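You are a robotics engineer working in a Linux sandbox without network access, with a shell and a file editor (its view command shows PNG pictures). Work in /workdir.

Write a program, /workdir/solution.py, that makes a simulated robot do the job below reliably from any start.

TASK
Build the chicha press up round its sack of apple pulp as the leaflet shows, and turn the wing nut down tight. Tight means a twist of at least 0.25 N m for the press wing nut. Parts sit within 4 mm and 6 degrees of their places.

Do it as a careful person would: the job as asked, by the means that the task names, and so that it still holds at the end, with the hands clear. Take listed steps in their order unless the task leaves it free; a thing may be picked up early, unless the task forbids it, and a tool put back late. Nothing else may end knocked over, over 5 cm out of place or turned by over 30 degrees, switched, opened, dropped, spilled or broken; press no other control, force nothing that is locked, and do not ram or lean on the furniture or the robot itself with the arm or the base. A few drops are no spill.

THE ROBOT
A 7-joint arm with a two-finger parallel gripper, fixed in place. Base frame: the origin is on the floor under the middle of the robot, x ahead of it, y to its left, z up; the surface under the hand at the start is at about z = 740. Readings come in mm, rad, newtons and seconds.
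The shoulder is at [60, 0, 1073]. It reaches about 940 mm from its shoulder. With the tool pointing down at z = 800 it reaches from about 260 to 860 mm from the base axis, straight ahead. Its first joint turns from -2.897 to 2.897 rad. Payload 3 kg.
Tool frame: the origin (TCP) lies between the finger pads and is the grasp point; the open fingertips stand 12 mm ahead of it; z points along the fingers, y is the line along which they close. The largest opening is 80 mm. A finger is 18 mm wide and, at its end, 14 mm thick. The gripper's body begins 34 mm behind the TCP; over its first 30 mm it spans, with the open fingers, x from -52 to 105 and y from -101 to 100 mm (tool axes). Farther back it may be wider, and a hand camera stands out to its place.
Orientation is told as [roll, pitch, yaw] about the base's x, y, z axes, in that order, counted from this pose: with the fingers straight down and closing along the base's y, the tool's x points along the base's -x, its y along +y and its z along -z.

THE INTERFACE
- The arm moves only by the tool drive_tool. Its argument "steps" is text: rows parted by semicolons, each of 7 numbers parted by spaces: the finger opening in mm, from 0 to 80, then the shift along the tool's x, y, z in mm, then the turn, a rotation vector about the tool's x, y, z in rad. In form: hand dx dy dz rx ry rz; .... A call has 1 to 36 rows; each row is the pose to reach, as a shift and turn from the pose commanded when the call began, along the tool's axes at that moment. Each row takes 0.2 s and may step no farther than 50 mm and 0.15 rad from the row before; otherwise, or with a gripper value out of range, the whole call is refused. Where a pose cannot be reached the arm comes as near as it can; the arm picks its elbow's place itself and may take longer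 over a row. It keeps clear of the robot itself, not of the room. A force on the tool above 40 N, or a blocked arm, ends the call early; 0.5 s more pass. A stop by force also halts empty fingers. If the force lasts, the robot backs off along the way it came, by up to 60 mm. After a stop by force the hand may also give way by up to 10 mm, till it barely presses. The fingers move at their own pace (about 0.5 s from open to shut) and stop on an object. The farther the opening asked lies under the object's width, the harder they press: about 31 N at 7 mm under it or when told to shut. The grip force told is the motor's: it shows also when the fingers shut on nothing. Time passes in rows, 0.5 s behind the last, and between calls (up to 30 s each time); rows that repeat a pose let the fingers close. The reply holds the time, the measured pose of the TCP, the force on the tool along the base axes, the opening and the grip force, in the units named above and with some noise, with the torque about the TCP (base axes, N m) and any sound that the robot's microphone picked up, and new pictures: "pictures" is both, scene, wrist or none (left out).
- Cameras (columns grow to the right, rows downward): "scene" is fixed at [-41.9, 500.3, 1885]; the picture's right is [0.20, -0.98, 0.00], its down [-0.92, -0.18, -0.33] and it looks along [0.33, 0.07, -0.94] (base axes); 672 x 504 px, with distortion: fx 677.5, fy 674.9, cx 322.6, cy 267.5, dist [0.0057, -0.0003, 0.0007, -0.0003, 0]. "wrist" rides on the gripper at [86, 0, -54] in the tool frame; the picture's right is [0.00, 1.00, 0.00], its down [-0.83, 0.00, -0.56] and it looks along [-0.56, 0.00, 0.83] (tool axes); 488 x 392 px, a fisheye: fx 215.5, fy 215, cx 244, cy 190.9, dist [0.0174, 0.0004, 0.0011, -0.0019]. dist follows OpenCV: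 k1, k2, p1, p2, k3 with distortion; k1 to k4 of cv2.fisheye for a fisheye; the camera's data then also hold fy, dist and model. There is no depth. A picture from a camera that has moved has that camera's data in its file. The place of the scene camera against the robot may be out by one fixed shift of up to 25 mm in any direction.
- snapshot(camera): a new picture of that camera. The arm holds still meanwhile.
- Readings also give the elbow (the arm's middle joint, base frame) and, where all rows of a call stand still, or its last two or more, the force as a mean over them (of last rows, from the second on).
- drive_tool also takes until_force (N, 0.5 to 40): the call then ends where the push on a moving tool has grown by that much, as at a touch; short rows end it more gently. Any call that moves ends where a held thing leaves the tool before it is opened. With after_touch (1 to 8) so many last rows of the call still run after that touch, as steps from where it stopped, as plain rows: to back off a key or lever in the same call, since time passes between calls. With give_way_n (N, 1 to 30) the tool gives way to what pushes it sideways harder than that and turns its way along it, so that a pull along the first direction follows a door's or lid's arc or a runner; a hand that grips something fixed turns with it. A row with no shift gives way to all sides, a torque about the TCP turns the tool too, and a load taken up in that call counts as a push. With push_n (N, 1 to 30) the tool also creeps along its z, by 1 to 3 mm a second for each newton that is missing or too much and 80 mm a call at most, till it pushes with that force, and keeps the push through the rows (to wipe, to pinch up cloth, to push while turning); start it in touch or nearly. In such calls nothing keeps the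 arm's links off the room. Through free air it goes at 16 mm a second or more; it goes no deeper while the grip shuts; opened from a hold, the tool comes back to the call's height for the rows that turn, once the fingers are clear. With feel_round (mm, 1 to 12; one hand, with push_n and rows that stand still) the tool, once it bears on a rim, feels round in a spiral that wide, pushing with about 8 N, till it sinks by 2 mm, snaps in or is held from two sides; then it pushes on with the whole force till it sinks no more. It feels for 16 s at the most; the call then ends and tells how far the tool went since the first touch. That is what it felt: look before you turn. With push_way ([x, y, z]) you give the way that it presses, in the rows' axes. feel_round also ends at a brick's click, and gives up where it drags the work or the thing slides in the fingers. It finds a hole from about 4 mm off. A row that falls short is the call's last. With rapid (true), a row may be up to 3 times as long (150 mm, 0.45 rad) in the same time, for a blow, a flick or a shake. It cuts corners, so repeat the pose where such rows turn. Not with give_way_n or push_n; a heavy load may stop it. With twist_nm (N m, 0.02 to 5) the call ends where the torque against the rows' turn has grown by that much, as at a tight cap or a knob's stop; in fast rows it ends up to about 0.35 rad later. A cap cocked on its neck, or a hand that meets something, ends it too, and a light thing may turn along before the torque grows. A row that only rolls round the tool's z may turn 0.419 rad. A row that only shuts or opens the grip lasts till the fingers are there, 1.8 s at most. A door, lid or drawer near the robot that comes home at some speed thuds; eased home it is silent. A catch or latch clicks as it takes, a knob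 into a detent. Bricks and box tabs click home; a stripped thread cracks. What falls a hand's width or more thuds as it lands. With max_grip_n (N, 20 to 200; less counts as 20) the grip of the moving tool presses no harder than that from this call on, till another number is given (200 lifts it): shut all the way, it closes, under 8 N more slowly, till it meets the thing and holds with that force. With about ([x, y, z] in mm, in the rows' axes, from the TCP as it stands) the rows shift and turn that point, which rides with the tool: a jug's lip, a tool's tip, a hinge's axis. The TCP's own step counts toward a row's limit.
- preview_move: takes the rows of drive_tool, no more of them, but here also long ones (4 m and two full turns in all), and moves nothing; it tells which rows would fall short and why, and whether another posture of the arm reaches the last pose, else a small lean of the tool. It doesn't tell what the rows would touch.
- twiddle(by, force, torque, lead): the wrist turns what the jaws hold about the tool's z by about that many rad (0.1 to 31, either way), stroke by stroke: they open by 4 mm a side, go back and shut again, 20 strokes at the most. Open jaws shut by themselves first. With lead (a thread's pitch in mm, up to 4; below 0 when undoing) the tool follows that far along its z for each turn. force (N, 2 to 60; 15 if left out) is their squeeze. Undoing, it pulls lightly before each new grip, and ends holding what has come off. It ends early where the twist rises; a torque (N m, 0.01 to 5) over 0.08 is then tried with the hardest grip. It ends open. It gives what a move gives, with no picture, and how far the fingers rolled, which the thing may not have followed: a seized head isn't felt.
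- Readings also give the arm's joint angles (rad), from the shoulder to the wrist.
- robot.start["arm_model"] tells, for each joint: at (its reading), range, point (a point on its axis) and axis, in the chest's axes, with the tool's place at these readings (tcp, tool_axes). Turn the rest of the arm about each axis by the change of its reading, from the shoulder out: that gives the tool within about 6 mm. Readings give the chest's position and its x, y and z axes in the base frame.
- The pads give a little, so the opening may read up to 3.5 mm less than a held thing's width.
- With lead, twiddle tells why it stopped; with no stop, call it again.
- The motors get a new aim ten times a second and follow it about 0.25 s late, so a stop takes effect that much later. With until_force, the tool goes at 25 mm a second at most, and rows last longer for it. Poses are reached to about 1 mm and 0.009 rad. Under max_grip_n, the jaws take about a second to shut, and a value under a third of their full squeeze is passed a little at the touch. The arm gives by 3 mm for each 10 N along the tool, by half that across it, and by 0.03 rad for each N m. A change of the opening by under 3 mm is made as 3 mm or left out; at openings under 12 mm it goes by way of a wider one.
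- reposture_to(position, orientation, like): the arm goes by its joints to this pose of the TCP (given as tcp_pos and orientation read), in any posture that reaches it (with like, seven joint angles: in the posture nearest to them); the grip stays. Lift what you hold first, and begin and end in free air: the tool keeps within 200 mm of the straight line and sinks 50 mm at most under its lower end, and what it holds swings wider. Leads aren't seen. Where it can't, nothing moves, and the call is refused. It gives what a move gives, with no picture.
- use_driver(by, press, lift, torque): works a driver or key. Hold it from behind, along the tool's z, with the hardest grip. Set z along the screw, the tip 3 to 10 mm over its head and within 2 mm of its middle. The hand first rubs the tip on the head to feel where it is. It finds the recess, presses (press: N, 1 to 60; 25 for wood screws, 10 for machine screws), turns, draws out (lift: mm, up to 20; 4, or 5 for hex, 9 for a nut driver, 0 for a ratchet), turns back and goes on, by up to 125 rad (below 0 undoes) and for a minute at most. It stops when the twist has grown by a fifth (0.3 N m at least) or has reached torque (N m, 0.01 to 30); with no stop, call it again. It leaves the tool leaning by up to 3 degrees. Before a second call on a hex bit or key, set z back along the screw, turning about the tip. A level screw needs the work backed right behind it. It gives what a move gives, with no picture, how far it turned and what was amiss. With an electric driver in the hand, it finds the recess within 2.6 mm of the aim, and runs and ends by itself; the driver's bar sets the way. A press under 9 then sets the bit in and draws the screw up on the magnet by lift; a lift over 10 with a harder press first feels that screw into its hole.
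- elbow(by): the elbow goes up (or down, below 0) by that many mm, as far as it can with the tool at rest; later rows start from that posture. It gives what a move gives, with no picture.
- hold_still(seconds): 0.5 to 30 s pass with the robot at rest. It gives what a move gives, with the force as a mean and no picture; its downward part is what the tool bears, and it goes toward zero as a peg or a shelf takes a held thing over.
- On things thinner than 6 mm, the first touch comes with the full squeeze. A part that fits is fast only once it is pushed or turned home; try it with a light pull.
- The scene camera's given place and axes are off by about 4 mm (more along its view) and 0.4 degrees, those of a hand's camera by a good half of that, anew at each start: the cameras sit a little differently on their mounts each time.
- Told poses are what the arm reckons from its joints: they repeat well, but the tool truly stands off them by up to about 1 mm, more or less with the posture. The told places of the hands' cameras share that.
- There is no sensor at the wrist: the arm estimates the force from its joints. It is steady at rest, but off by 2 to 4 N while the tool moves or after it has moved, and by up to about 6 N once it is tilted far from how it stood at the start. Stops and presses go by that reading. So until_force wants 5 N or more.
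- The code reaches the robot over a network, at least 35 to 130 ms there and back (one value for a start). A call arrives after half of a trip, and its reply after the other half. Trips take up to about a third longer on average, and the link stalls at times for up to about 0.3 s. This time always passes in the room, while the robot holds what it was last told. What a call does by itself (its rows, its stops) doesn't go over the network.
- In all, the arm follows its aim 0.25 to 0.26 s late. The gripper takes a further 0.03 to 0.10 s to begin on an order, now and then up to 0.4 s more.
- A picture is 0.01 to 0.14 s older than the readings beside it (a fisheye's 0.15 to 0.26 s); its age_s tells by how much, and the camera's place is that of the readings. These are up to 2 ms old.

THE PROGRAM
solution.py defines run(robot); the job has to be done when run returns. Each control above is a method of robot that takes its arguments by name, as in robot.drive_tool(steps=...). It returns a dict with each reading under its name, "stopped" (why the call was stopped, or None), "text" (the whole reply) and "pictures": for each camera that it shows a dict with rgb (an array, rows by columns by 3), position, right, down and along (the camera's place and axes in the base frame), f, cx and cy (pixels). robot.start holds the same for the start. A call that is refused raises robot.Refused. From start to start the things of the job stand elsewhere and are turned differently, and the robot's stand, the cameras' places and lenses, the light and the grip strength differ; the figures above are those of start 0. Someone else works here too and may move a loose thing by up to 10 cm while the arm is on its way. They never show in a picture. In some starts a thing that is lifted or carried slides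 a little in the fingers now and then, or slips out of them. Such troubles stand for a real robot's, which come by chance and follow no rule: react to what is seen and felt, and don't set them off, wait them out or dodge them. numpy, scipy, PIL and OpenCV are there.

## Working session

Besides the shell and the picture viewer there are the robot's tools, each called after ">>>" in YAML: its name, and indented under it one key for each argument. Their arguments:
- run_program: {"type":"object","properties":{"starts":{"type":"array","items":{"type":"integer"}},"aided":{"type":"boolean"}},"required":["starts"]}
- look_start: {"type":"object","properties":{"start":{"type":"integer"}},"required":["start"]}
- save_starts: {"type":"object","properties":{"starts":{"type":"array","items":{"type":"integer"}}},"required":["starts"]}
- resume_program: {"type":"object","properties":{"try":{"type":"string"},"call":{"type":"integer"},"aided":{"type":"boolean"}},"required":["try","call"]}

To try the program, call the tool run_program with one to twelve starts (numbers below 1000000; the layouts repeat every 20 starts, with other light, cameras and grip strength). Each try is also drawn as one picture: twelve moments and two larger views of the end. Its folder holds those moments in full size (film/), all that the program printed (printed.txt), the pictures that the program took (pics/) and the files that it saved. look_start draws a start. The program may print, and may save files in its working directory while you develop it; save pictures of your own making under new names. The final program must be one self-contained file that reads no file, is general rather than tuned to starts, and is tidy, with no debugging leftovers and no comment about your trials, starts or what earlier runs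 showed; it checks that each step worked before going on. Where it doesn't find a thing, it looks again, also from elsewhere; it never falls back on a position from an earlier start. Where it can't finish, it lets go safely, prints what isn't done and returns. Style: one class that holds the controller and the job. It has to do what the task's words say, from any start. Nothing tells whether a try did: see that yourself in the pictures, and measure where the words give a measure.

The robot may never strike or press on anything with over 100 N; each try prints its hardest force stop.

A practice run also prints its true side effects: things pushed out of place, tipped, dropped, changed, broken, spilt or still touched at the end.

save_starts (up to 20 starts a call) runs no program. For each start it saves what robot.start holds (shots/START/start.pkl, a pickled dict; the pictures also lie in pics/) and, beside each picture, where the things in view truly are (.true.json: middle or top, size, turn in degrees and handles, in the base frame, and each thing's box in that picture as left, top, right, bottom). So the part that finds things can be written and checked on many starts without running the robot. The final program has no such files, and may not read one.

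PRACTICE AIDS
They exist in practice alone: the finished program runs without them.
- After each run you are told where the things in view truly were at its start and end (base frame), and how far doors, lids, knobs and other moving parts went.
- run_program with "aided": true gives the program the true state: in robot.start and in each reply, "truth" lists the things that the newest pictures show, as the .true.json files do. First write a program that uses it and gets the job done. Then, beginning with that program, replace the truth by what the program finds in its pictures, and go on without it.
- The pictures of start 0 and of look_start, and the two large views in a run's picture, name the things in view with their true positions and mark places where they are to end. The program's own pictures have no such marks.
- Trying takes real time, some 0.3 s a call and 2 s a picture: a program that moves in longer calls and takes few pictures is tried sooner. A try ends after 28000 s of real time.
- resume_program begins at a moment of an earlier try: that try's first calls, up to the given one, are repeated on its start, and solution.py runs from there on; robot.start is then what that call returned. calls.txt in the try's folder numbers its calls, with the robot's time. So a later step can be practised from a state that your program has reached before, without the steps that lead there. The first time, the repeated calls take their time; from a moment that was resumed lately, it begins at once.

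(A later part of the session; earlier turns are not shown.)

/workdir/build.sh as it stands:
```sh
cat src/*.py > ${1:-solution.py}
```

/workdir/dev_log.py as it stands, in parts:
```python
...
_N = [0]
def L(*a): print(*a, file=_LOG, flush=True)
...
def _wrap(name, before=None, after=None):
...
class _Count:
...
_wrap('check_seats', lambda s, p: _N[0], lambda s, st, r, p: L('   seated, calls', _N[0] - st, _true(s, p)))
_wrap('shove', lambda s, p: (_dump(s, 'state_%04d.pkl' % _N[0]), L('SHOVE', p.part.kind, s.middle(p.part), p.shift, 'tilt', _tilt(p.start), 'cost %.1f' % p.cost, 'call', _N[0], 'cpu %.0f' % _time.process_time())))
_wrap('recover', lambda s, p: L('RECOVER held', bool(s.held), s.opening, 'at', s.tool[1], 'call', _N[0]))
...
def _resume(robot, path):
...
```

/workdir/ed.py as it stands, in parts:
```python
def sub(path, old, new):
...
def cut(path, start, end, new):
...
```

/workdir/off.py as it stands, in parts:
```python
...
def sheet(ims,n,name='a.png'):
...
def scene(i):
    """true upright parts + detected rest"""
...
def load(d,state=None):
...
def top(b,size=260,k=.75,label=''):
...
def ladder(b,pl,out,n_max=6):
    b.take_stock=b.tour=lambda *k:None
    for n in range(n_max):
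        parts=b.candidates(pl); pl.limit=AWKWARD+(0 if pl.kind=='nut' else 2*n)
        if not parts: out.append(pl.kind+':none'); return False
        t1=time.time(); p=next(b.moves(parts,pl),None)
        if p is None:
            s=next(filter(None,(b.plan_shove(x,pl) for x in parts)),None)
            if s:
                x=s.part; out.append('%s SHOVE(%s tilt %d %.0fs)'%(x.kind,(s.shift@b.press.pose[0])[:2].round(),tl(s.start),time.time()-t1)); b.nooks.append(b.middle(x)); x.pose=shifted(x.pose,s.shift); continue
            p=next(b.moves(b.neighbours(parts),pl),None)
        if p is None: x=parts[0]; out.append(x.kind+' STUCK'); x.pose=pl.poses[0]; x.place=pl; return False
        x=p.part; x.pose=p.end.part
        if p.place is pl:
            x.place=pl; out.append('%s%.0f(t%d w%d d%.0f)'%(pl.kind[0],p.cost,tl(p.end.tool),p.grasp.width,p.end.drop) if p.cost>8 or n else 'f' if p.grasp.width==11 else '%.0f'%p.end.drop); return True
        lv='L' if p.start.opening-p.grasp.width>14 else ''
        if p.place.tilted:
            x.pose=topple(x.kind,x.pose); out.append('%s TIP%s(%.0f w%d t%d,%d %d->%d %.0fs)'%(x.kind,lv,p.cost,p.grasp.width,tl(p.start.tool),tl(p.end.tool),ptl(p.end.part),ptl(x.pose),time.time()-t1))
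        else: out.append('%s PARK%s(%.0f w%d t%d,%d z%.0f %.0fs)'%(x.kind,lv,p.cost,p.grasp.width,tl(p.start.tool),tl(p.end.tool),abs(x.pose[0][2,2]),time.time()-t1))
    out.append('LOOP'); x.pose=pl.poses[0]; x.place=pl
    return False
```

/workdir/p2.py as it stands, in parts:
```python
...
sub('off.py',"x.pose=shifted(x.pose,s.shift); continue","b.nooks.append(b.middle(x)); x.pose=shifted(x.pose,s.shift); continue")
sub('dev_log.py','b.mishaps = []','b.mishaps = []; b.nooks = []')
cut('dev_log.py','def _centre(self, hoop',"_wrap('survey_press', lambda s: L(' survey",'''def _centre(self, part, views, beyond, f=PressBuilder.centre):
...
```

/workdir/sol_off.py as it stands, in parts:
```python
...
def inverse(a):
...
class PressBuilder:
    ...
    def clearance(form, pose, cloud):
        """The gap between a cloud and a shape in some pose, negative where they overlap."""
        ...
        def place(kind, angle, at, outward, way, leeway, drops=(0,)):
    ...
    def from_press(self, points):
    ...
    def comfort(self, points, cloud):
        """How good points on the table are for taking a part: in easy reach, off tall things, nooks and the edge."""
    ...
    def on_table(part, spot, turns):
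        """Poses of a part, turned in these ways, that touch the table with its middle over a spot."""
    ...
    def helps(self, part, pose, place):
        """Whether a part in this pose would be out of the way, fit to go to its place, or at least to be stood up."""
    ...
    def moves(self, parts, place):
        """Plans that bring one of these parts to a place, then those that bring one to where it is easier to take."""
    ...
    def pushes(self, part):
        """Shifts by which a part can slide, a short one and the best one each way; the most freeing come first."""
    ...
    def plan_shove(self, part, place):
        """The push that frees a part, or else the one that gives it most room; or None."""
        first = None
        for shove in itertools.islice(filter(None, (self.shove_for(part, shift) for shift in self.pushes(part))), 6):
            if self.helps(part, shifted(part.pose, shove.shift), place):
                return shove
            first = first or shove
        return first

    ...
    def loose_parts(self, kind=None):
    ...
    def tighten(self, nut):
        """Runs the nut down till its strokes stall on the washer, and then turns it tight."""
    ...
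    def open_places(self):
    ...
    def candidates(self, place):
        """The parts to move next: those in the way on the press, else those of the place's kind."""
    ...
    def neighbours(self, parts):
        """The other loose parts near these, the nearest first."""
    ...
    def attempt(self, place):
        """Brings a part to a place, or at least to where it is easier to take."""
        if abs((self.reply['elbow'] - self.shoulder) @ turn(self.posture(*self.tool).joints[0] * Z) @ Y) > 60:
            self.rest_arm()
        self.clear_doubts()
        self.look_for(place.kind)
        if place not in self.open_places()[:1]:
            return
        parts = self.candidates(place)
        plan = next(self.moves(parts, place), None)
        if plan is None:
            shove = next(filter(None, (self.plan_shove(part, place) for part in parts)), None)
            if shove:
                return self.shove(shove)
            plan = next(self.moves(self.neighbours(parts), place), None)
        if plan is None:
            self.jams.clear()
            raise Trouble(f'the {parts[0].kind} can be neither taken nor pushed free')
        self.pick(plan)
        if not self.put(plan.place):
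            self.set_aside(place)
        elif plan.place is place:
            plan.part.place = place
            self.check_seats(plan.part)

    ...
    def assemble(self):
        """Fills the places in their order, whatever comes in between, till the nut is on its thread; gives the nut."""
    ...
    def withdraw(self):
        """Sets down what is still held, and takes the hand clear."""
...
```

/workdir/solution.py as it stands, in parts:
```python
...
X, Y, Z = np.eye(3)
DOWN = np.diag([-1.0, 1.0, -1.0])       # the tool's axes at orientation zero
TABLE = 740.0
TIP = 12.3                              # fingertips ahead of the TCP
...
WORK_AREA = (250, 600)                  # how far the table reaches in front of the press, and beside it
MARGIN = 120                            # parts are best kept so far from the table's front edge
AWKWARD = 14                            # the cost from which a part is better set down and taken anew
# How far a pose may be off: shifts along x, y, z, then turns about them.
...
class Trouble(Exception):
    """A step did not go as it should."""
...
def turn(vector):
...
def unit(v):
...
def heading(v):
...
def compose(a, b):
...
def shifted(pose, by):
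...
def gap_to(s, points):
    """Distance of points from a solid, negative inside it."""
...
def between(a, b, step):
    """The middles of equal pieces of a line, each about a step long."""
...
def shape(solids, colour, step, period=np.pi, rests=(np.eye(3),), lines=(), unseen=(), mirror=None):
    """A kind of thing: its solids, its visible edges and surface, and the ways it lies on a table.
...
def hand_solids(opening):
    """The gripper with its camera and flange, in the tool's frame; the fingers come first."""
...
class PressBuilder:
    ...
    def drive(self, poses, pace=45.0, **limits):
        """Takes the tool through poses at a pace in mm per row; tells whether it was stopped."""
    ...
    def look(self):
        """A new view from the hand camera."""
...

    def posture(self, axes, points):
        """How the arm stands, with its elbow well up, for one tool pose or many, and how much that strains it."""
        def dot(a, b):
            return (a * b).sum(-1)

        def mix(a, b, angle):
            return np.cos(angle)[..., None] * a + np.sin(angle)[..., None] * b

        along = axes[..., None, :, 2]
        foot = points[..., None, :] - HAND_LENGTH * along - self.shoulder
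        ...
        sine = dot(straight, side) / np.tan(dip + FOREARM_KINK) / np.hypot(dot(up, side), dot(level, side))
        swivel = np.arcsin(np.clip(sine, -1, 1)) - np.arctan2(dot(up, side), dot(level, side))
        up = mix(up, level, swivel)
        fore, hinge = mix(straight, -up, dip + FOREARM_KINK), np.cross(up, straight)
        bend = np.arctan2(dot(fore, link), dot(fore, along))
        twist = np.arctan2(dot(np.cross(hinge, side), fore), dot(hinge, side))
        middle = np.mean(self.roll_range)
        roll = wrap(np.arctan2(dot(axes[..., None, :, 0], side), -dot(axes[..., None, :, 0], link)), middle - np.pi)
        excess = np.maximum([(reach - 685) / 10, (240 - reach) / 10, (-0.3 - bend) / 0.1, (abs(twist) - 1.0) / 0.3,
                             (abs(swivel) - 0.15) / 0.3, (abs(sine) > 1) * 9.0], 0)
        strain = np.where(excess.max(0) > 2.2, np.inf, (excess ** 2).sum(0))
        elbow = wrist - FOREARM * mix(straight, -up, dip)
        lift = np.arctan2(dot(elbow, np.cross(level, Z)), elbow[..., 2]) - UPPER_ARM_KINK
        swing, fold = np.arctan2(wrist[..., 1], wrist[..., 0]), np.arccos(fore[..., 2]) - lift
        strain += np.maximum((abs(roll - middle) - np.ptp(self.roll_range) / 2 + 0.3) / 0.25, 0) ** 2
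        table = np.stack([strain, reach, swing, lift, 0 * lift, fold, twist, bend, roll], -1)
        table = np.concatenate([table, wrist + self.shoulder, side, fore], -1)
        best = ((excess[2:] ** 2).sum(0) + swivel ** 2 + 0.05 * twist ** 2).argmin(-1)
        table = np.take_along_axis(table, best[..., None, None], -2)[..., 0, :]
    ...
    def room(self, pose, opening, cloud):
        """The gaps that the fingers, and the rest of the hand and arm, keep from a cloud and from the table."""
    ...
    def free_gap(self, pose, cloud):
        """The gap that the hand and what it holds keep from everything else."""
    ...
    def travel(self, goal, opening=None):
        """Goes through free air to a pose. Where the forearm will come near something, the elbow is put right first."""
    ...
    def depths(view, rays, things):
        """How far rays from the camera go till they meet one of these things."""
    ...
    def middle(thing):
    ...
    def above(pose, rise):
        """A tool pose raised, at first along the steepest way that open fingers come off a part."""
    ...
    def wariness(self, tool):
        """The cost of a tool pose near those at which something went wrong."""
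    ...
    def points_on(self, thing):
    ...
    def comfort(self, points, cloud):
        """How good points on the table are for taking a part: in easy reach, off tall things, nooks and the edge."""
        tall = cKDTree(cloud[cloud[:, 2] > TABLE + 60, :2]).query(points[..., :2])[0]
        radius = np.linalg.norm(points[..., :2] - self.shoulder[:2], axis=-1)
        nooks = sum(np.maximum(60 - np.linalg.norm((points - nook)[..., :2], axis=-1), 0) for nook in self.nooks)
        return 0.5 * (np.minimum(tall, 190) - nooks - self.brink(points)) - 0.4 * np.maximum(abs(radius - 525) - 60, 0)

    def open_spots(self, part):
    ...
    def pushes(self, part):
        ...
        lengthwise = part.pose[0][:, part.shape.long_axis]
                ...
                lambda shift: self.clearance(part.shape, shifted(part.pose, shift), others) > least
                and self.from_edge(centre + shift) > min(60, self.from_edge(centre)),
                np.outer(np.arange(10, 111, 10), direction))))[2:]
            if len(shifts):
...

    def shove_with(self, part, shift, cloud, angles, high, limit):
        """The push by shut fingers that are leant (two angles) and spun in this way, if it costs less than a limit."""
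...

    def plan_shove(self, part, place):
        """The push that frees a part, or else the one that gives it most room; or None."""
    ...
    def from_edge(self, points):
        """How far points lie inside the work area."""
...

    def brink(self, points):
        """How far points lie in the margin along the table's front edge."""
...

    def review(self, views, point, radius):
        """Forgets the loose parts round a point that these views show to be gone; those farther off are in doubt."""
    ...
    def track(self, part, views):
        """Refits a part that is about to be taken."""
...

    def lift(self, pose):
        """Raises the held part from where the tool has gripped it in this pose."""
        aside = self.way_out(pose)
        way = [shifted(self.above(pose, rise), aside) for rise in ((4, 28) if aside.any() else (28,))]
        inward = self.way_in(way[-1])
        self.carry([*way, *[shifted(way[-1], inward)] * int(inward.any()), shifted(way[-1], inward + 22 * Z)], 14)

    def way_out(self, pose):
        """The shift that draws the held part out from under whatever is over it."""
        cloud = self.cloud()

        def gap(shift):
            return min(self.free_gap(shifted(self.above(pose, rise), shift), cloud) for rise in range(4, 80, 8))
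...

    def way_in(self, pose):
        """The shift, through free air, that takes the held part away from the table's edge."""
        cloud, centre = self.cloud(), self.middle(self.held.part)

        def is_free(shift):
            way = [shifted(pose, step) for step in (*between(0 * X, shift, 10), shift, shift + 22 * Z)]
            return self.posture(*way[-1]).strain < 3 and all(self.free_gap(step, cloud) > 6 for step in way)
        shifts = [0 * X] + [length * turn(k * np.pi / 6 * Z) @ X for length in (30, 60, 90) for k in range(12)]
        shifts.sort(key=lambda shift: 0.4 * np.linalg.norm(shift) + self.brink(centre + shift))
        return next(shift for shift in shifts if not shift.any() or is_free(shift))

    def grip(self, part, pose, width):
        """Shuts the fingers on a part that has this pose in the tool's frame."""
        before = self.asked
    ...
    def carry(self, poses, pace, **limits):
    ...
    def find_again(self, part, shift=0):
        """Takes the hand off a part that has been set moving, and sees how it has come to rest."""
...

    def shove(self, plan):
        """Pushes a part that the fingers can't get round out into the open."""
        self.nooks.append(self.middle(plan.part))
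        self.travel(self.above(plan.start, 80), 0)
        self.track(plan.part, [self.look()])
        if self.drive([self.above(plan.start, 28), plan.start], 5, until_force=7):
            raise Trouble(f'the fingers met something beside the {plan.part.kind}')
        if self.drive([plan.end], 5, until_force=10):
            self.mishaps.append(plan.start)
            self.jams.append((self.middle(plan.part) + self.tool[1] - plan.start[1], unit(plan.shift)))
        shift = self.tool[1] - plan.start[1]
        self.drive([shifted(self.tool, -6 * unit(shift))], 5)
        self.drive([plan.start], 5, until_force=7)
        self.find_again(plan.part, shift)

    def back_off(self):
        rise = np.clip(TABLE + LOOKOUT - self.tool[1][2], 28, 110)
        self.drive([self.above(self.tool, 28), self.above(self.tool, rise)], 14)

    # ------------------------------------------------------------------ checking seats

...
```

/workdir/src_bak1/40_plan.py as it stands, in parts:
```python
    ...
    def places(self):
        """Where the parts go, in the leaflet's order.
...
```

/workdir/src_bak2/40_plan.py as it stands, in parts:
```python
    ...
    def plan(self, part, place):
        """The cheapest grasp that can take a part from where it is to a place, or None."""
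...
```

```bash
cd /workdir && cat ed.py && grep -n "brink\|from_edge\|MARGIN\|def depths" src/*.py && cat > e_drag.py <<'EOF'
from ed import *
# hazard
sub(H, "MARGIN = 120                            # parts are best kept so far from the table's front edge\n",
       "REACH = 840                             # how far from the shoulder a part that lies flat can be taken\n"
       "MARGIN = 120                            # parts are best kept so far inside the work area and the reach\n")
cut(U, "    def brink(self, points):", "    def review(", '''    def hazard(self, points):
        """How far points lie in the margins, from where a part may fall off the table or out of reach."""
        radius = np.linalg.norm((points - self.shoulder)[..., :2], axis=-1)
        return np.maximum(MARGIN - self.from_edge(points), 0) + np.maximum(radius + MARGIN - REACH, 0)

''')
sub(P, "        return 0.5 * (np.minimum(tall, 190) - nooks - self.brink(points)) - 0.4 * np.maximum(abs(radius - 525) - 60, 0)\n",
       "        stretch = np.maximum(abs(radius - 525) - 60, 0)\n"
       "        return 0.5 * (np.minimum(tall, 190) - nooks - self.hazard(points)) - 0.4 * stretch\n")
sub(P, "                and self.from_edge(centre + shift) > min(60, self.from_edge(centre)),\n",
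       "                and self.hazard(centre + shift) < max(MARGIN / 2, self.hazard(centre)),\n")
sub(A, "    def posture(self, axes, points):\n", "    def posture(self, axes, points, easy_reach=685):\n")
sub(A, """        excess = np.maximum([(reach - 685) / 10, (240 - reach) / 10, (-0.3 - bend) / 0.1, (abs(twist) - 1.0) / 0.3,
                             (abs(swivel) - 0.15) / 0.3, (abs(sine) > 1) * 9.0], 0)
""", """        excess = np.maximum([(reach - easy_reach) / 10, (240 - reach) / 10, (-0.3 - bend) / 0.1,
                             (abs(twist) - 1.0) / 0.3, (abs(swivel) - 0.15) / 0.3, (abs(sine) > 1) * 9.0], 0)
""")
cut(P, "    def shove_with(", "    def plan_shove(", '''    def behind(self, part, axes, direction, high):
        """Where shut fingers with these axes stand just behind a part, at its foot or half way up."""
        body, centre = self.points_on(part), self.middle(part)
        bottom, backs = body[:, 2].min(), np.outer(np.arange(0, 130, 5), direction)
        tip = centre[2] if high else bottom + np.clip(0.3 * (centre[2] - bottom), 3, 10)
        point = np.r_[centre[:2], tip + 9 * abs(axes[2, 0]) + 14.5 * abs(axes[2, 1])] - TIP * axes[:, 2]
        local = (body[::3] + backs[:, None] - point) @ axes
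        gaps = np.min([gap_to(s, local).min(1) for s in hand_solids(0)[:7]], 0)
        return point - backs[np.flatnonzero(np.r_[True, gaps[1:-1] < 7])[-1] + 1]

    def on_top(self, part, axes, aside):
        """Where shut fingers with these axes bear on a part, so far from its middle."""
        eye = Record(position=self.middle(part) + aside + 100 * Z)
        point = eye.position - min(self.depths(eye, -Z[None], [part])[0], 100) * Z
        return point - axes @ (*np.clip(-200 * axes[2, :2], (-9, -14), (9, 14)), TIP)

    def shove_with(self, part, shift, cloud, angles, contact, limit):
        """The shove by shut fingers that are leant (two angles) and spun in this way, if it costs less than a limit.

        The contact tells whether they drag the part, and then where along it; or else whether they push it high up.
        """
        (drags, where), direction = contact, unit(shift)
        axes = turn(angles * (1, 1, 0)) @ turn((heading(direction) + angles[2]) * Z) @ DOWN
        if drags:
            aside = where * part.shape.span * part.pose[0][:, part.shape.long_axis]
            start, cost = (axes, self.on_top(part, axes, aside)), np.linalg.norm(np.cross(aside, direction)) / 20
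        else:
            start, cost = (axes, self.behind(part, axes, direction, where)), abs(np.sin(2 * angles[2])) + 3 * where
        end = shifted(start, shift + (0 if drags else 8) * direction)
        way = [start, end, *(self.above(end if drags else start, rise) for rise in (20, 50, 80)),
               *(self.above(start, rise) for rise in (30, 80) if drags),
               *((axes, point) for point in between(start[1], end[1], 25))]
        arm = self.posture(*map(np.array, zip(*way)), 693)
        cost += angles[:2] @ angles[:2] + self.wariness(start)
        cost += min(arm.strain.max(), 10 + max(arm.reach.max() - 700, 0) / 2)
        least, total = np.inf, cost
        for pose in itertools.takewhile(lambda _: total < limit, way):
            least = np.minimum(least, self.room(pose, 0, cloud))
            total = cost + np.maximum((3.5, 5) - least, 0) @ (3, 2)
        shove = Record(cost=total, part=part, start=start, end=end, shift=shift, angles=angles, contact=contact)
        return shove if total < limit else None

    def shove_for(self, part, shift):
        """Where the shut fingers start and end to push a part so far, or else to drag it; None without room for them."""
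        cloud, is_low = self.cloud([part]), self.points_on(part)[:, 2].max() < TABLE + 50
        cloud = cloud[np.linalg.norm((cloud - self.middle(part))[:, :2], axis=1) < 450]
        leans = [0 * X] + [tilt * turn(k * np.pi / 4 * Z) @ X for tilt in (0.25, 0.55) for k in range(8)]
        for contacts in ([(False, 0), (False, 1)], [(True, where) for where in (0, 0.8, -0.8) if is_low]):
            found = []
            for spin in np.outer(np.arange(4) * np.pi / 2, Z):
                best = Record(cost=40)
                for contact, lean in itertools.product(contacts, leans):
                    best = self.shove_with(part, shift, cloud, lean + spin, contact, best.cost) or best
                for spread in np.geomspace(0.2, 0.03, 40 * (2 < best.cost < 40)):
                    angles = best.angles + spread * self.random.normal(size=3)
                    best = self.shove_with(part, shift, cloud, angles, best.contact, best.cost) or best
                found.append(best)
            if (best := min(found, key=lambda shove: shove.cost)).cost < 9:
                return best
        return None

''')
cut(J, "    def lift(self, pose):", "    def way_out(", '''    def lift(self, pose):
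        """Raises the held part from where the tool has gripped it in this pose. In the margins it is kept low."""
        aside = self.way_out(pose)
        way = [shifted(self.above(pose, 4), aside)] if aside.any() else []
        for rise in (7, 32):
            way.append(shifted(self.above(pose, rise), aside))
            while (inward := self.way_in(way[-1])).any():
                way.append(shifted(way[-1], inward))
                aside = aside + inward
        self.carry([*way, shifted(way[-1], 18 * Z)], 14)

''')
cut(J, "    def way_in(self, pose):", "    def grip(", '''    def way_in(self, pose):
        """A level shift, through free air, that takes the held part toward the safe middle of the table."""
        cloud, (axes, origin) = self.cloud(), compose(pose, self.held.pose)
        centre = origin + axes @ self.held.part.shape.middle

        def is_free(shift):
            way = [shifted(pose, step) for step in (*between(0 * X, shift, 10), *(shift + np.outer((0, 22, 44), Z)))]
            return self.posture(*way[-1]).strain < 3 and all(self.free_gap(step, cloud) > 6 for step in way)
        shifts = [0 * X] + [length * turn(k * np.pi / 6 * Z) @ X for length in (30, 60, 90) for k in range(12)]
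        shifts.sort(key=lambda shift: 0.4 * np.linalg.norm(shift) + self.hazard(centre + shift))
        return next(shift for shift in shifts if not shift.any() or is_free(shift))

''')
cut(J, "    def shove(self, plan):", "    def back_off(", '''    def shove(self, plan):
        """Pushes or drags a part that the fingers can't get round out into the open."""
        part, drags = plan.part, plan.contact[0]
        self.nooks.append(self.middle(part))
        self.travel(self.above(plan.start, 80), 0)
        self.track(part, [self.look()])
        touched = self.drive([self.above(plan.start, 28), shifted(plan.start, -4 * drags * Z)], 5, until_force=7)
        if touched and (not drags or self.tool[1][2] > plan.start[1][2] + 8):
            raise Trouble(f'the fingers met something on their way to the {part.kind}')
        start = shifted(self.tool, -2 * drags * Z)
        if self.drive([start, shifted(start, plan.end[1] - plan.start[1])], 5, until_force=10):
            self.mishaps.append(plan.start)
            self.jams.append((self.middle(part) + self.tool[1] - start[1], unit(plan.shift)))
        shift = self.tool[1] - start[1]
        if not drags:
            self.drive([shifted(self.tool, -6 * unit(shift))], 5)
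            self.drive([plan.start], 5, until_force=7)
        self.find_again(part, shift)

''')
EOF
python e_drag.py && bash build.sh && python lint.py solution.py; awk 'length>120' solution.py; cat t63.py t66.py t67.py
```

```text
def sub(path, old, new):
    s=open(path).read(); assert s.count(old)==1, (path, old[:60], s.count(old)); open(path,'w').write(s.replace(old,new))
def cut(path, start, end, new):
    s=open(path).read(); assert s.count(start)==1,(start,s.count(start)); i=s.index(start); j=s.index(end,i+1) if end else len(s); open(path,'w').write(s[:i]+new+s[j:])
H,A,V,S,P,U,J=['/workdir/src/'+n+'.py' for n in '00_head 10_arm 20_vision 30_search 40_plan 45_survey 50_job'.split()]
src/00_head.py:44:MARGIN = 120                            # parts are best kept so far from the table's front edge
src/20_vision.py:73:    def depths(view, rays, things):
src/40_plan.py:146:        return 0.5 * (np.minimum(tall, 190) - nooks - self.brink(points)) - 0.4 * np.maximum(abs(radius - 525) - 60, 0)
src/40_plan.py:228:                and self.from_edge(centre + shift) > min(60, self.from_edge(centre)),
src/45_survey.py:104:        points = points[self.from_edge(points) > -30]
src/45_survey.py:114:    def from_edge(self, points):
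src/45_survey.py:118:    def brink(self, points):
src/45_survey.py:120:        return np.maximum((points - self.press.pose[1]) @ self.press.pose[0][:, 0] - WORK_AREA[0] + MARGIN, 0)
src/50_job.py:59:        shifts.sort(key=lambda shift: 0.4 * np.linalg.norm(shift) + self.brink(centre + shift))
        """Where the shut fingers start and end to push a part so far, or else to drag it; None without room for them."""
from off import *
for i in range(20):
    b=scene(i); out=[]
    for x in b.loose_parts():
        e=b.from_edge(b.middle(x))
        if e<120:
            pl=next(p for p in b.places if p.kind==x.kind)
            out.append('%s %d'%(x.kind,e))
            if i in (9,3,15) :
                p=next(b.moves([x],pl),None)
                if p:
                    x.pose=p.start.part; b.held=Record(part=x,pose=inverse(p.grasp.pose),width=p.grasp.width); b.opening=p.grasp.width; b.tool=p.start.tool
                    t=time.time(); out.append('%s %.1fs'%(b.way_in(b.above(b.tool,28))@b.press.pose[0],time.time()-t)); b.held=None
    print(i,out,flush=True)
from off import *
d='033_start158'
b=load(d,'0235'); x=b.loose_parts('stave')[0]
print(x.pose, (x.pose[1]-b.press.pose[1])@b.press.pose[0], np.linalg.norm((x.pose[1]-b.shoulder)[:2]))
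im=top(b,520,.9)
v=view(b,pic_of(d,219)); 
save('a.png',np.hstack([im,cv2.resize(draw(b,v,[x]),(int(936*488/392),936))]))
from off import *
src=open('dev_dr.py').read(); exec(src[:src.index('def truth_of')])
b=load('033_start158','0235'); x=b.loose_parts('stave')[0]
for way in ((.13,-.99,0),(1,0,0)):
    t=time.time(); p=drag_for(b,x,35*np.array(way)); print(p.cost,p.lean,p.share,time.time()-t)
```

```bash
cd /workdir && export OMP_NUM_THREADS=1 OPENBLAS_NUM_THREADS=1 && python - <<'EOF'
from ed import *
sub(P, '"""Where the shut fingers start and end to push a part so far, or else to drag it; None without room for them."""', '"""Where shut fingers start and end to push a part so far, or else to drag it; None where they have no room."""')
EOF
cat > t68.py <<'EOF'
from off import *
b=load('033_start158','0235'); x=b.loose_parts('stave')[0]; pl=b.open_places()[0]
t=time.time(); s=b.plan_shove(x,pl); print(s and (s.cost,s.shift,s.angles,s.contact,s.start[1]),time.time()-t,flush=True)
out=[]; ladder(b,pl,out); print(out)
EOF
cat > t69.py <<'EOF'
from off import *
import sys
for i in map(int,sys.argv[1:]):
    b=scene(i); out=[]
    for pl in b.places:
        parts=b.candidates(pl)
        if not parts: continue
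        p=next(b.moves(parts,pl),None)
        x=p.part if p else parts[0]
        h=b.hazard(b.middle(x))
        if p and h>12:
            x.pose=p.start.part; b.held=Record(part=x,pose=inverse(p.grasp.pose),width=p.grasp.width); b.opening=p.grasp.width; b.tool=p.start.tool
            W=[]; b.carry=lambda w,pace: W.extend(w)
            t=time.time(); b.lift(b.tool)
            hz=['%d@%d'%(b.hazard(compose(w,b.held.pose)[1]+compose(w,b.held.pose)[0]@x.shape.middle), round(w[1][2]-b.tool[1][2])) for w in W]
            out.append('%s e%d r%d: %s %.1fs'%(x.kind,b.from_edge(b.middle(x)),np.linalg.norm((b.middle(x)-b.shoulder)[:2]),' '.join(hz),time.time()-t)); b.held=None
        x.pose=pl.poses[0]; x.place=pl
    print(i,*out,sep='\n   ',flush=True)
EOF
(python t68.py > o1.txt 2>&1 &) ; sleep 5; NOBUILD=1 timeout 500 python t69.py 0 3 9 15 18 5 7; cat o1.txt
```

```text
0
   stave e83 r737: 53@7 7@7 7@32 7@50 0.1s
   stave e81 r756: 74@7 0@7 0@32 0@50 0.1s
   stave e111 r748: 37@7 0@7 0@32 0@50 0.1s
   stave e40 r372: 79@7 79@32 0@32 0@50 0.2s
   stave e133 r776: 56@7 56@32 0@32 0@50 0.1s
   stave e71 r827: 156@7 21@7 21@32 0@32 0@50 0.2s
   stave e125 r844: 124@7 42@7 11@7 11@32 11@50 0.2s
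   stave e94 r442: 25@7 4@7 4@32 4@50 0.1s
   hoop e88 r726: 38@7 2@7 2@32 2@50 0.1s
   plate e80 r382: 39@7 10@7 10@32 10@50 0.1s
   washer e98 r437: 21@7 21@32 21@50 0.2s
3
   stave e104 r459: 15@7 0@7 0@32 0@50 0.1s
   stave e92 r700: 27@7 0@7 0@32 0@50 0.1s
   stave e10 r344: 109@7 79@7 79@32 0@32 0@50 0.4s
   stave e24 r406: 95@7 5@7 5@32 5@50 0.1s
   stave e26 r529: 93@7 63@7 48@7 48@32 0@32 0@50 0.4s
   stave e87 r809: 121@7 33@7 13@7 13@32 0@32 0@50 0.3s
   stave e35 r571: 84@7 54@7 54@32 0@32 0@50 0.3s
   stave e41 r606: 78@7 0@7 0@32 0@50 0.1s
   plate e64 r333: 55@7 0@7 0@32 0@50 0.1s
   block e36 r633: 83@7 0@7 0@32 0@50 0.1s
   washer e91 r389: 28@7 0@7 0@32 0@50 0.1s
   nut e83 r253: 36@7 6@7 6@32 6@50 0.1s
9
   stave e119 r759: 40@7 0@7 0@32 0@50 0.1s
   stave e72 r517: 47@7 32@7 2@7 2@32 2@50 0.1s
   stave e29 r440: 90@7 90@32 12@32 0@32 0@50 0.2s
   stave e59 r599: 60@7 60@32 0@32 0@50 0.2s
   stave e97 r895: 197@7 145@7 126@7 126@32 37@32 8@32 8@50 0.5s
   stave e210 r849: 129@7 72@7 17@7 2@7 2@32 2@50 0.3s
   stave e99 r514: 20@7 20@32 0@32 0@50 0.2s
   plate e101 r405: 18@7 0@7 0@32 0@50 0.1s
   block e82 r708: 37@7 7@7 7@32 7@50 0.1s
   washer e92 r373: 27@7 0@7 0@32 0@50 0.1s
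15
   stave e83 r640: 36@7 11@7 11@32 11@50 0.1s
   stave e50 r396: 69@7 0@7 0@32 0@50 0.1s
   stave e111 r767: 55@7 16@7 0@7 0@32 0@50 0.2s
   stave e131 r831: 111@7 111@32 27@32 0@32 0@50 0.2s
   stave e51 r647: 68@7 53@7 53@32 0@32 0@50 0.4s
   stave e118 r875: 156@7 89@7 26@7 26@32 0@32 0@50 0.4s
   stave e121 r763: 43@7 15@7 15@32 0@32 0@50 0.1s
   stave e55 r713: 64@7 19@7 19@32 0@32 0@50 0.1s
   plate e62 r234: 57@7 5@7 5@32 5@50 0.1s
   washer e2 r702: 117@7 65@7 20@7 0@7 0@32 0@50 0.5s
18
   stave e43 r421: 76@7 0@7 0@32 0@50 0.1s
   stave e108 r775: 66@7 25@7 25@32 0@32 0@50 0.2s
   stave e34 r508: 85@7 0@7 0@32 0@50 0.1s
   stave e69 r600: 50@7 50@32 0@32 0@50 0.1s
   stave e62 r646: 57@7 42@7 42@32 0@32 0@50 0.4s
   stave e196 r845: 125@7 73@7 28@7 28@32 1@32 1@50 0.4s
   stave e139 r883: 163@7 107@7 57@7 28@7 28@32 2@32 2@50 0.5s
   stave e63 r738: 75@7 42@7 42@32 0@32 0@50 0.2s
   plate e99 r345: 20@7 0@7 0@32 0@50 0.1s
   plate e68 r294: 51@7 21@7 21@32 0@32 0@50 0.3s
   block e36 r743: 107@7 31@7 1@7 1@32 1@50 0.3s
   block e65 r655: 54@7 0@7 0@32 0@50 0.1s
5
   stave e102 r439: 17@7 0@7 0@32 0@50 0.1s
   stave e29 r408: 90@7 26@7 0@7 0@32 0@50 0.2s
   stave e110 r762: 52@7 3@7 3@32 3@50 0.1s
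   stave e49 r486: 70@7 70@32 0@32 0@50 0.3s
   stave e51 r538: 68@7 10@7 10@32 10@50 0.1s
   hoop e33 r793: 159@7 0@7 0@32 0@50 0.1s
   plate e106 r615: 13@7 0@7 0@32 0@50 0.1s
   block e20 r768: 147@7 12@7 0@7 0@32 0@50 0.2s
   washer e92 r383: 27@7 6@7 6@32 6@50 0.2s
   nut e9 r346: 110@7 23@7 0@7 0@32 0@50 0.1s
7
   stave e85 r389: 34@7 8@7 8@32 8@50 0.1s
   stave e38 r401: 81@7 0@7 0@32 0@50 0.1s
   stave e83 r748: 64@7 10@7 10@32 10@50 0.0s
   stave e92 r832: 139@7 25@7 4@7 4@32 4@50 0.1s
   stave e24 r591: 95@7 65@7 65@32 5@32 5@50 0.3s
   stave e44 r639: 75@7 0@7 0@32 0@50 0.1s
   plate e86 r308: 33@7 3@7 3@32 3@50 0.2s
   block e84 r590: 35@7 5@7 5@32 5@50 0.1s
   washer e30 r686: 89@7 37@7 37@32 7@32 7@50 0.3s
(np.float64(2.0799564833324213), array([ -6.73, -49.54,   0.  ]), array([-0.16, -0.66,  4.7 ]), (True, 0.8), array([669.91, 561.58, 767.02])) 14.722596883773804
['stave SHOVE([ 7. 50.] tilt 31 14s)', 'stave SHOVE([-4. 30.] tilt 32 6s)', 'stave SHOVE([-14. 109.] tilt 11 21s)', 'stave SHOVE([ 7. 50.] tilt 14 27s)', 'stave SHOVE([ 12. -99.] tilt 8 28s)', 'stave SHOVE([-14. 109.] tilt 4 16s)', 'LOOP']
```

```bash
cd /workdir && export OMP_NUM_THREADS=1 OPENBLAS_NUM_THREADS=1 && cat > t70.py <<'EOF'
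from off import *
b=load('033_start158','0235'); x=b.loose_parts('stave')[0]; pl=b.open_places()[0]
P=b.press.pose; ims=[]
for k,s in enumerate([(0,0),(7,50),(-4,30),(-14,109),(7,50)]):
    x.pose=shifted(x.pose,P[0]@(*s,0))
    m=b.middle(x); print((m-P[1])@P[0], np.linalg.norm((m-b.shoulder)[:2]), b.comfort(m,b.cloud([x])), [ (s@P[0])[:2].round() for s in b.pushes(x)[:8]])
    if k in (0,3,4): ims.append(top(b,450,.6,str(k)))
sheet(ims,3)
EOF
python t70.py
```

```text
[-137.32 -298.8     5.5 ] 866.4319182190831 -133.27005622933237 [array([-14., 109.]), array([ 7., 50.]), array([ 4., 30.]), array([-4., 30.]), array([-11.,  28.])]
[-130.32 -248.8     5.5 ] 826.4402097969769 -93.61813968156295 [array([-14., 109.]), array([-4., 30.])]
[-134.32 -218.8     5.5 ] 809.1247669467729 -84.01399958533992 [array([ 8., 59.]), array([-14., 109.]), array([12., 28.]), array([ 4., 30.]), array([-4., 30.])]
[-148.32 -109.8     5.5 ] 752.6917526672569 -55.236293105652514 [array([ 7., 50.]), array([32., 24.]), array([24., 18.]), array([18., 24.]), array([12., 28.]), array([ 4., 30.]), array([ 19., -46.]), array([-5., 40.])]
[-141.32  -59.8     5.5 ] 719.437298166962 -35.444022681537625 [array([ 12., -99.]), array([  4., -30.]), array([ -4., -30.]), array([-12., -28.]), array([-18., -24.])]
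```

View /workdir/v/a.png

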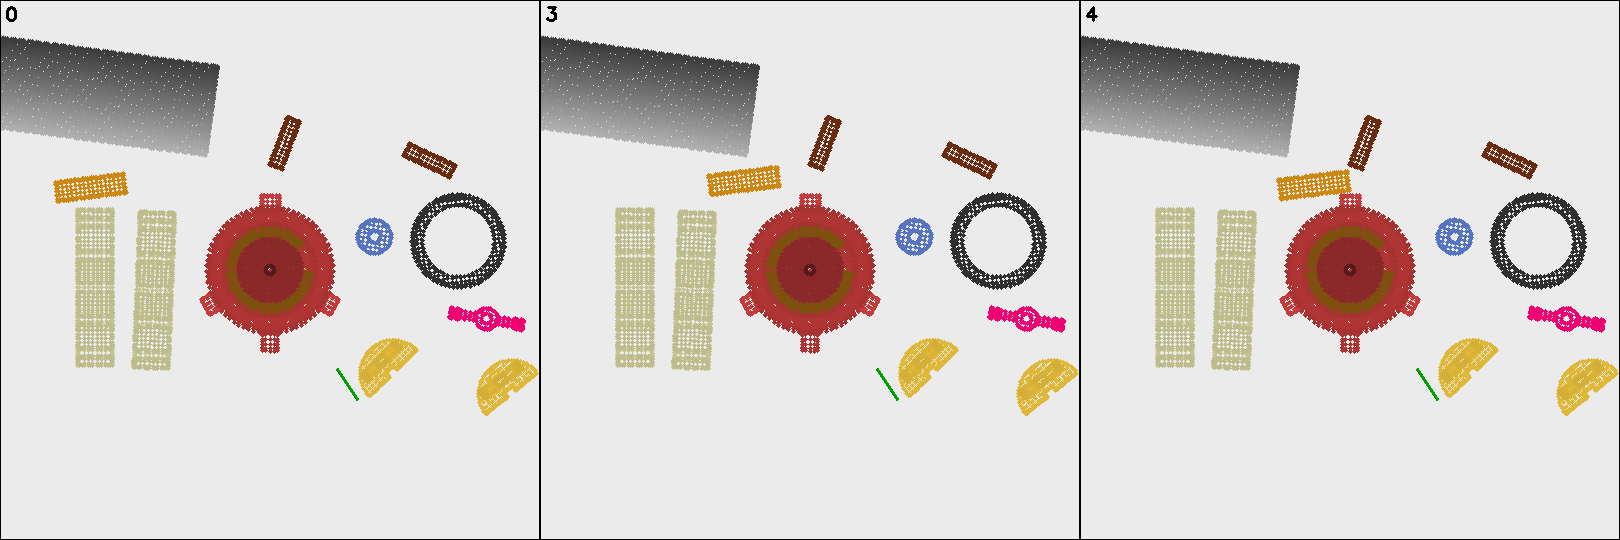

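```bash
cd /workdir && export OMP_NUM_THREADS=1 OPENBLAS_NUM_THREADS=1 && python - <<'EOF'
from ed import *
sub(P, """            if self.helps(part, shifted(part.pose, shove.shift), place):
                return shove
""", """            shove.frees = self.helps(part, shifted(part.pose, shove.shift), place)
            if shove.frees:
                return shove
""")
sub(J, """            if shove:
                return self.shove(shove)
            plan = next(self.moves(self.neighbours(parts), place), None)
""", """            if not shove or not shove.frees and place.tries % 2:
                plan = next(self.moves(self.neighbours(parts), place), None)
            if shove and not plan:
                return self.shove(shove)
""")
sub('off.py', """            if s:
                x=s.part;""", """            if not s or not s.frees and n%2: p=next(b.moves(b.neighbours(parts),pl),None)
            if s and not p:
                x=s.part;""")
sub('off.py', """            p=next(b.moves(b.neighbours(parts),pl),None)
        if p is None: x=parts[0]""", """        if p is None: x=parts[0]""")
sub('off.py', """'%s SHOVE(%s tilt %d %.0fs)'%(x.kind,""", """'%s %s(%s tilt %d %.0fs)'%(x.kind,'DRAG' if s.contact[0] else 'SHOVE',""")
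EOF
cat > t68.py <<'EOF'
from off import *
b=load('033_start158','0235'); x=b.loose_parts('stave')[0]; pl=b.open_places()[0]
class O(list):
    def append(s,v): print(v,((b.middle(x)-b.press.pose[1])@b.press.pose[0]).round(),flush=True)
ladder(b,pl,O(),18)
EOF
timeout 560 python t68.py
```

```text
stave DRAG([ 7. 50.] tilt 38 15s) [-137. -299.    5.]
stave SHOVE([-4. 30.] tilt 31 7s) [-130. -249.    5.]
stave DRAG([-14. 109.] tilt 10 25s) [-134. -220.    5.]
block PARK(0 w22 t0,0 z1 26s) [-148. -110.    5.]
stave DRAG([-14. 109.] tilt 14 29s) [-148. -110.    5.]
stave SHOVE([-14. 109.] tilt 14 10s) [-162.   -1.    5.]
stave PARK(13 w32 t29,59 z1 5s) [-180.  120.   57.]
s5(t8 w32 d13) [-20.  60. 107.]
```

```bash
cd /workdir && cat dev_a.py dev_truth.py dev_r.py lg.sh; cat t47.py; cat cases.py | head -40
```

```text
def run(robot):
    try:
        b = PressBuilder(_Count(robot)); b.build(); _dump(b, 'end_%04d.pkl' % _N[0]); L('END', _N[0], b.reply['time'], 'cpu %.0f' % _time.process_time())
    except Exception:
        L(_tb.format_exc())

_rng = np.random.default_rng()
_TRUTH = {}
_wrap('look', None, lambda s, st, r: (_TRUTH.__setitem__(_N[0], (s.robot.truth, s.opening)), _N[0] % 5 or _pk.dump(_TRUTH, open('truth.pkl', 'wb'))))
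_NAMES = dict(stave='stave', block='block', plate='plate', hoop='hoop', washer='washer', nut='nut')
def _strangers(b, kind):
    out = []
    for call in sorted(_TRUTH)[-4:]:
        T = _TRUTH[call][0]; T = T.get('things', []) if isinstance(T, dict) else T
        for t in T:
            c = np.array(t['centre'], float)
            if t['name'].endswith(kind) and not any(np.linalg.norm(b.middle(x) - c) < 12 for x in b.things if x.kind == kind) and not any(np.linalg.norm(o[0] - c) < 5 for o in out):
                out.append((c, 'press frame', (c - b.press.pose[1]) @ b.press.pose[0], t['yaw'], t['tilt']))
    return out
_wrap('inspect', None, lambda s, st, r, *a, **k: [L('   UNKNOWN', k, x) for k in _NAMES for x in _strangers(s, k)])

_wrap('recover', lambda s, p: _dump(s, 'rec_%04d.pkl' % _N[0]))
_wrap('withdraw', lambda s: _pk.dump(_TRUTH, open('truth.pkl', 'wb')))
_wrap('survey_press', None, lambda s, st, r: [L('   UNKNOWN', k, x) for k in _NAMES for x in _strangers(s, k)])

def run(robot):
    try:
        b=_resume(_Count(robot),'/workdir/runs/031_start135/rec_0568.pkl')
        L(b.joints, b.tool[1], b.reply['elbow'])
        b.rest_arm()
        L(b.joints, b.tool[1], b.posture(*b.tool).joints)
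        b.travel(b.vantage(b.press.pose[1], 0)); b.look()
        L(b.joints, b.tool[1], b.posture(*b.tool).joints)
    except Exception:
        L(_tb.format_exc())
grep -n "" runs/$1/log.txt | grep -v "seat fit [a-z]* True\|track \[\|posture\|hold \[\|held at\|   open \|nut spin\|wings off\|examine\|as much as was ask\|rested" | cut -c1-${2:-200}
from off import *
seed=int(sys.argv[1])
for i in map(int,sys.argv[2:]):
    b=scene(i); rg=np.random.default_rng(seed*100+i); t=time.time(); out=[]
    b.shoulder=b.shoulder+np.r_[rg.normal(size=2)*3,0]
    for x in b.loose_parts():
        m=b.middle(x); x.pose=compose((turn(rg.normal()*.015*Z),m+np.r_[rg.normal(size=2)*1.0,0]),shifted(x.pose,-m))
    for pl in b.places: ladder(b,pl,out)
    print(i,'%.0fs'%(time.time()-t),' '.join(out),flush=True)
from off import *
import re
def snaps(d): return [int(l.split()[0]) for l in open(f'/workdir/runs/{d}/calls.txt') if l.split()[-1]=='snapshot']
def cases(d):
    T=pickle.load(open(f'runs/{d}/truth.pkl','rb')); SN=snaps(d); pt=None
    dumps=sorted((int(f[-8:-4]),f) for f in glob.glob(f'runs/{d}/*_0*.pkl')+glob.glob(f'runs/{d}/*_1*.pkl'))
    for l in open(f'runs/{d}/log.txt'):
        if l.startswith(' inspect'): pt=np.array(re.search(r'\[([^\]]*)\]',l).group(1).split(),float)
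        if l.startswith('   -> missing'):
            n=int(l.split()[-1]); C=[c for c in SN if c<=n and c in T][-8:]
            C=C if C[-1]-C[0]<=16 else C[-4:]
            if not C or n-C[-1]>2: continue
            st=[x for x in dumps if x[0]<=n][-1:] or dumps[:1]
            b=load(d,st[0][1][-8:-4]); tr={}
            for c in C:
                x=T[c][0]; x=x.get('things',[]) if isinstance(x,dict) else x
                for t in x:
                    k=KIND.get(t['name'])
                    if k: tr[(k,tuple(t['centre']))]=t
            for t in b.loose_parts():
                m=b.middle(t); near=[np.linalg.norm(np.array(c)-m) for k,c in tr if k==t.kind]
                if np.linalg.norm((m-pt)[:2])<150 and (t.kind!='nut' and min(near,default=99)>7 or not b.lies_flat(t) or not b.stands(t)): b.forget(t)
            want=[(k,np.array(c),t['tilt']) for (k,c),t in tr.items() if np.linalg.norm((np.array(c)-pt)[:2])<150 and t['tilt']>8 and not any(x.kind==k and np.linalg.norm(b.middle(x)-c)<9 for x in b.things)]
            if want: yield n,b,[view(b,pic_of(d,c),T[c][1]) for c in C],pt,want
```

```bash
cd /workdir && export OMP_NUM_THREADS=1 OPENBLAS_NUM_THREADS=1 && cat > dev_r.py <<'EOF'

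def run(robot):
    try:
        b=_resume(_Count(robot),'/workdir/runs/033_start158/state_0235.pkl')
        b.tighten(b.assemble()); b.withdraw(); L('END', _N[0], b.reply['time'])
    except Exception:
        L(_tb.format_exc())
EOF
python - <<'EOF'
from ed import *
sub('dev_log.py', "L('SHOVE', p.part.kind, s.middle(p.part), p.shift,", "L('DRAG' if p.contact[0] else 'SHOVE', p.part.kind, s.middle(p.part), p.shift, 'frees', p.frees,")
open('dev_log.py','a').write("_wrap('way_in', None, lambda s, st, r, p: L('   way in', r, 'rise %.0f' % (p[1][2] - s.tool[1][2])) if r.any() else None)\n")
EOF
cat > t71.py <<'EOF'
from off import *
seed=int(sys.argv[1])
for i in map(int,sys.argv[2:]):
  for rep in range(3):
    b=scene(i); rg=np.random.default_rng(seed*1000+i*10+rep); t=time.time(); out=[]
    n=rg.integers(3,10); st=sorted(b.loose_parts('stave'),key=lambda x:b.from_press(b.middle(x)))
    for x,pl in zip(st[:n],b.places): x.pose=pl.poses[0]; x.place=pl
    x=st[n]; at=b.middle(x); cl=b.cloud([x])
    for _ in range(300):
        a=rg.uniform(0,6.3); R=turn((a+rg.normal()*.3)*Z)@turn(np.pi/2*Y)@turn((rg.random()<.8)*np.pi/2*Z)
        x.pose=b.on_table(x,at+turn(a*Z)@X*rg.uniform(30,110),[R])[0]
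        if b.clearance(x.shape,x.pose,cl)>0.5 and b.from_edge(b.middle(x))>10: break
    for y in st[n+1:]:
        n+=1; y.pose=b.places[n-1].poses[0]; y.place=b.places[n-1]
    m=b.middle(x); ladder(b,b.open_places()[0],out,16)
    print(i,rep,((m-b.press.pose[1])@b.press.pose[0]).round(),'r%.0f'%np.linalg.norm((m-b.shoulder)[:2]),'%.0fs'%(time.time()-t),' '.join(out),flush=True)
EOF
bash build.sh /workdir/sol_off.py; (NOBUILD=1 nohup python t71.py 1 $(seq 0 19) > o1.txt 2>&1 &); bash build.sh && cat dev_log.py dev_truth.py dev_r.py >> solution.py
```

```text
(no output)
```

>>> resume_program:
  try: "033_start158"
  call: 235
  aided: true

```text
start 158: the program ran to its end; ended at 970 s after 174 calls; force stops 0; side effects: none; picture: runs/035_start158/film.png
truly, at the start (base frame, mm): oak stave middle [322.0, 330.0, 797.0], turned 161.0 degrees; oak stave middle [638.0, 668.0, 797.0], turned -98.0 degrees; oak stave middle [581.0, 666.0, 797.0], turned 34.0 degrees; oak stave middle [340.0, 583.0, 797.0], turned 51.0 degrees; oak stave middle [347.0, 528.0, 797.0], turned 144.0 degrees; oak stave middle [399.0, 267.0, 797.0], turned -74.0 degrees; oak stave middle [313.0, 441.0, 797.0], turned 84.0 degrees; oak stave middle [341.0, 683.0, 797.0], turned -116.0 degrees; oak stave middle [415.0, 430.0, 797.0], turned -145.0 degrees; oak stave middle [669.0, 480.0, 797.0], turned -120.0 degrees; iron hoop middle [579.0, 6.0, 749.0], turned -95.0 degrees; half plate middle [378.0, 134.0, 755.0], turned -45.0 degrees; press block middle [713.0, 54.0, 762.0], turned -25.0 degrees; half plate middle [347.0, -66.0, 755.0], turned -51.0 degrees; press block middle [742.0, 296.0, 762.0], turned -110.0 degrees; thrust washer middle [586.0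, 146.0, 746.0], turned -115.0 degrees
truly, at the end (base frame, mm): oak stave middle [582.0, 357.0, 847.0], turned -54.0 degrees; oak stave middle [372.0, 238.0, 797.0], turned -152.0 degrees; oak stave middle [478.0, 283.0, 847.0], turned 126.0 degrees; oak stave middle [467.0, 320.0, 847.0], turned -91.0 degrees; oak stave middle [479.0, 357.0, 847.0], turned -126.0 degrees; oak stave middle [510.0, 380.0, 847.0], turned 18.0 degrees; oak stave middle [581.0, 283.0, 847.0], turned -126.0 degrees; oak stave middle [511.0, 259.0, 847.0], turned 163.0 degrees; oak stave middle [549.0, 380.0, 847.0], turned 162.0 degrees; oak stave middle [594.0, 320.0, 847.0], turned 90.0 degrees; iron hoop middle [579.0, 6.0, 749.0], turned -95.0 degrees; half plate middle [378.0, 134.0, 755.0], turned -45.0 degrees; press block middle [713.0, 54.0, 762.0], turned -25.0 degrees; half plate middle [347.0, -66.0, 755.0], turned -51.0 degrees; press block middle [350.0, 400.0, 762.0], turned -136.0 degrees; thrust washer middle [586.0, 146.0, 746.0], turned -115.0 degrees
```

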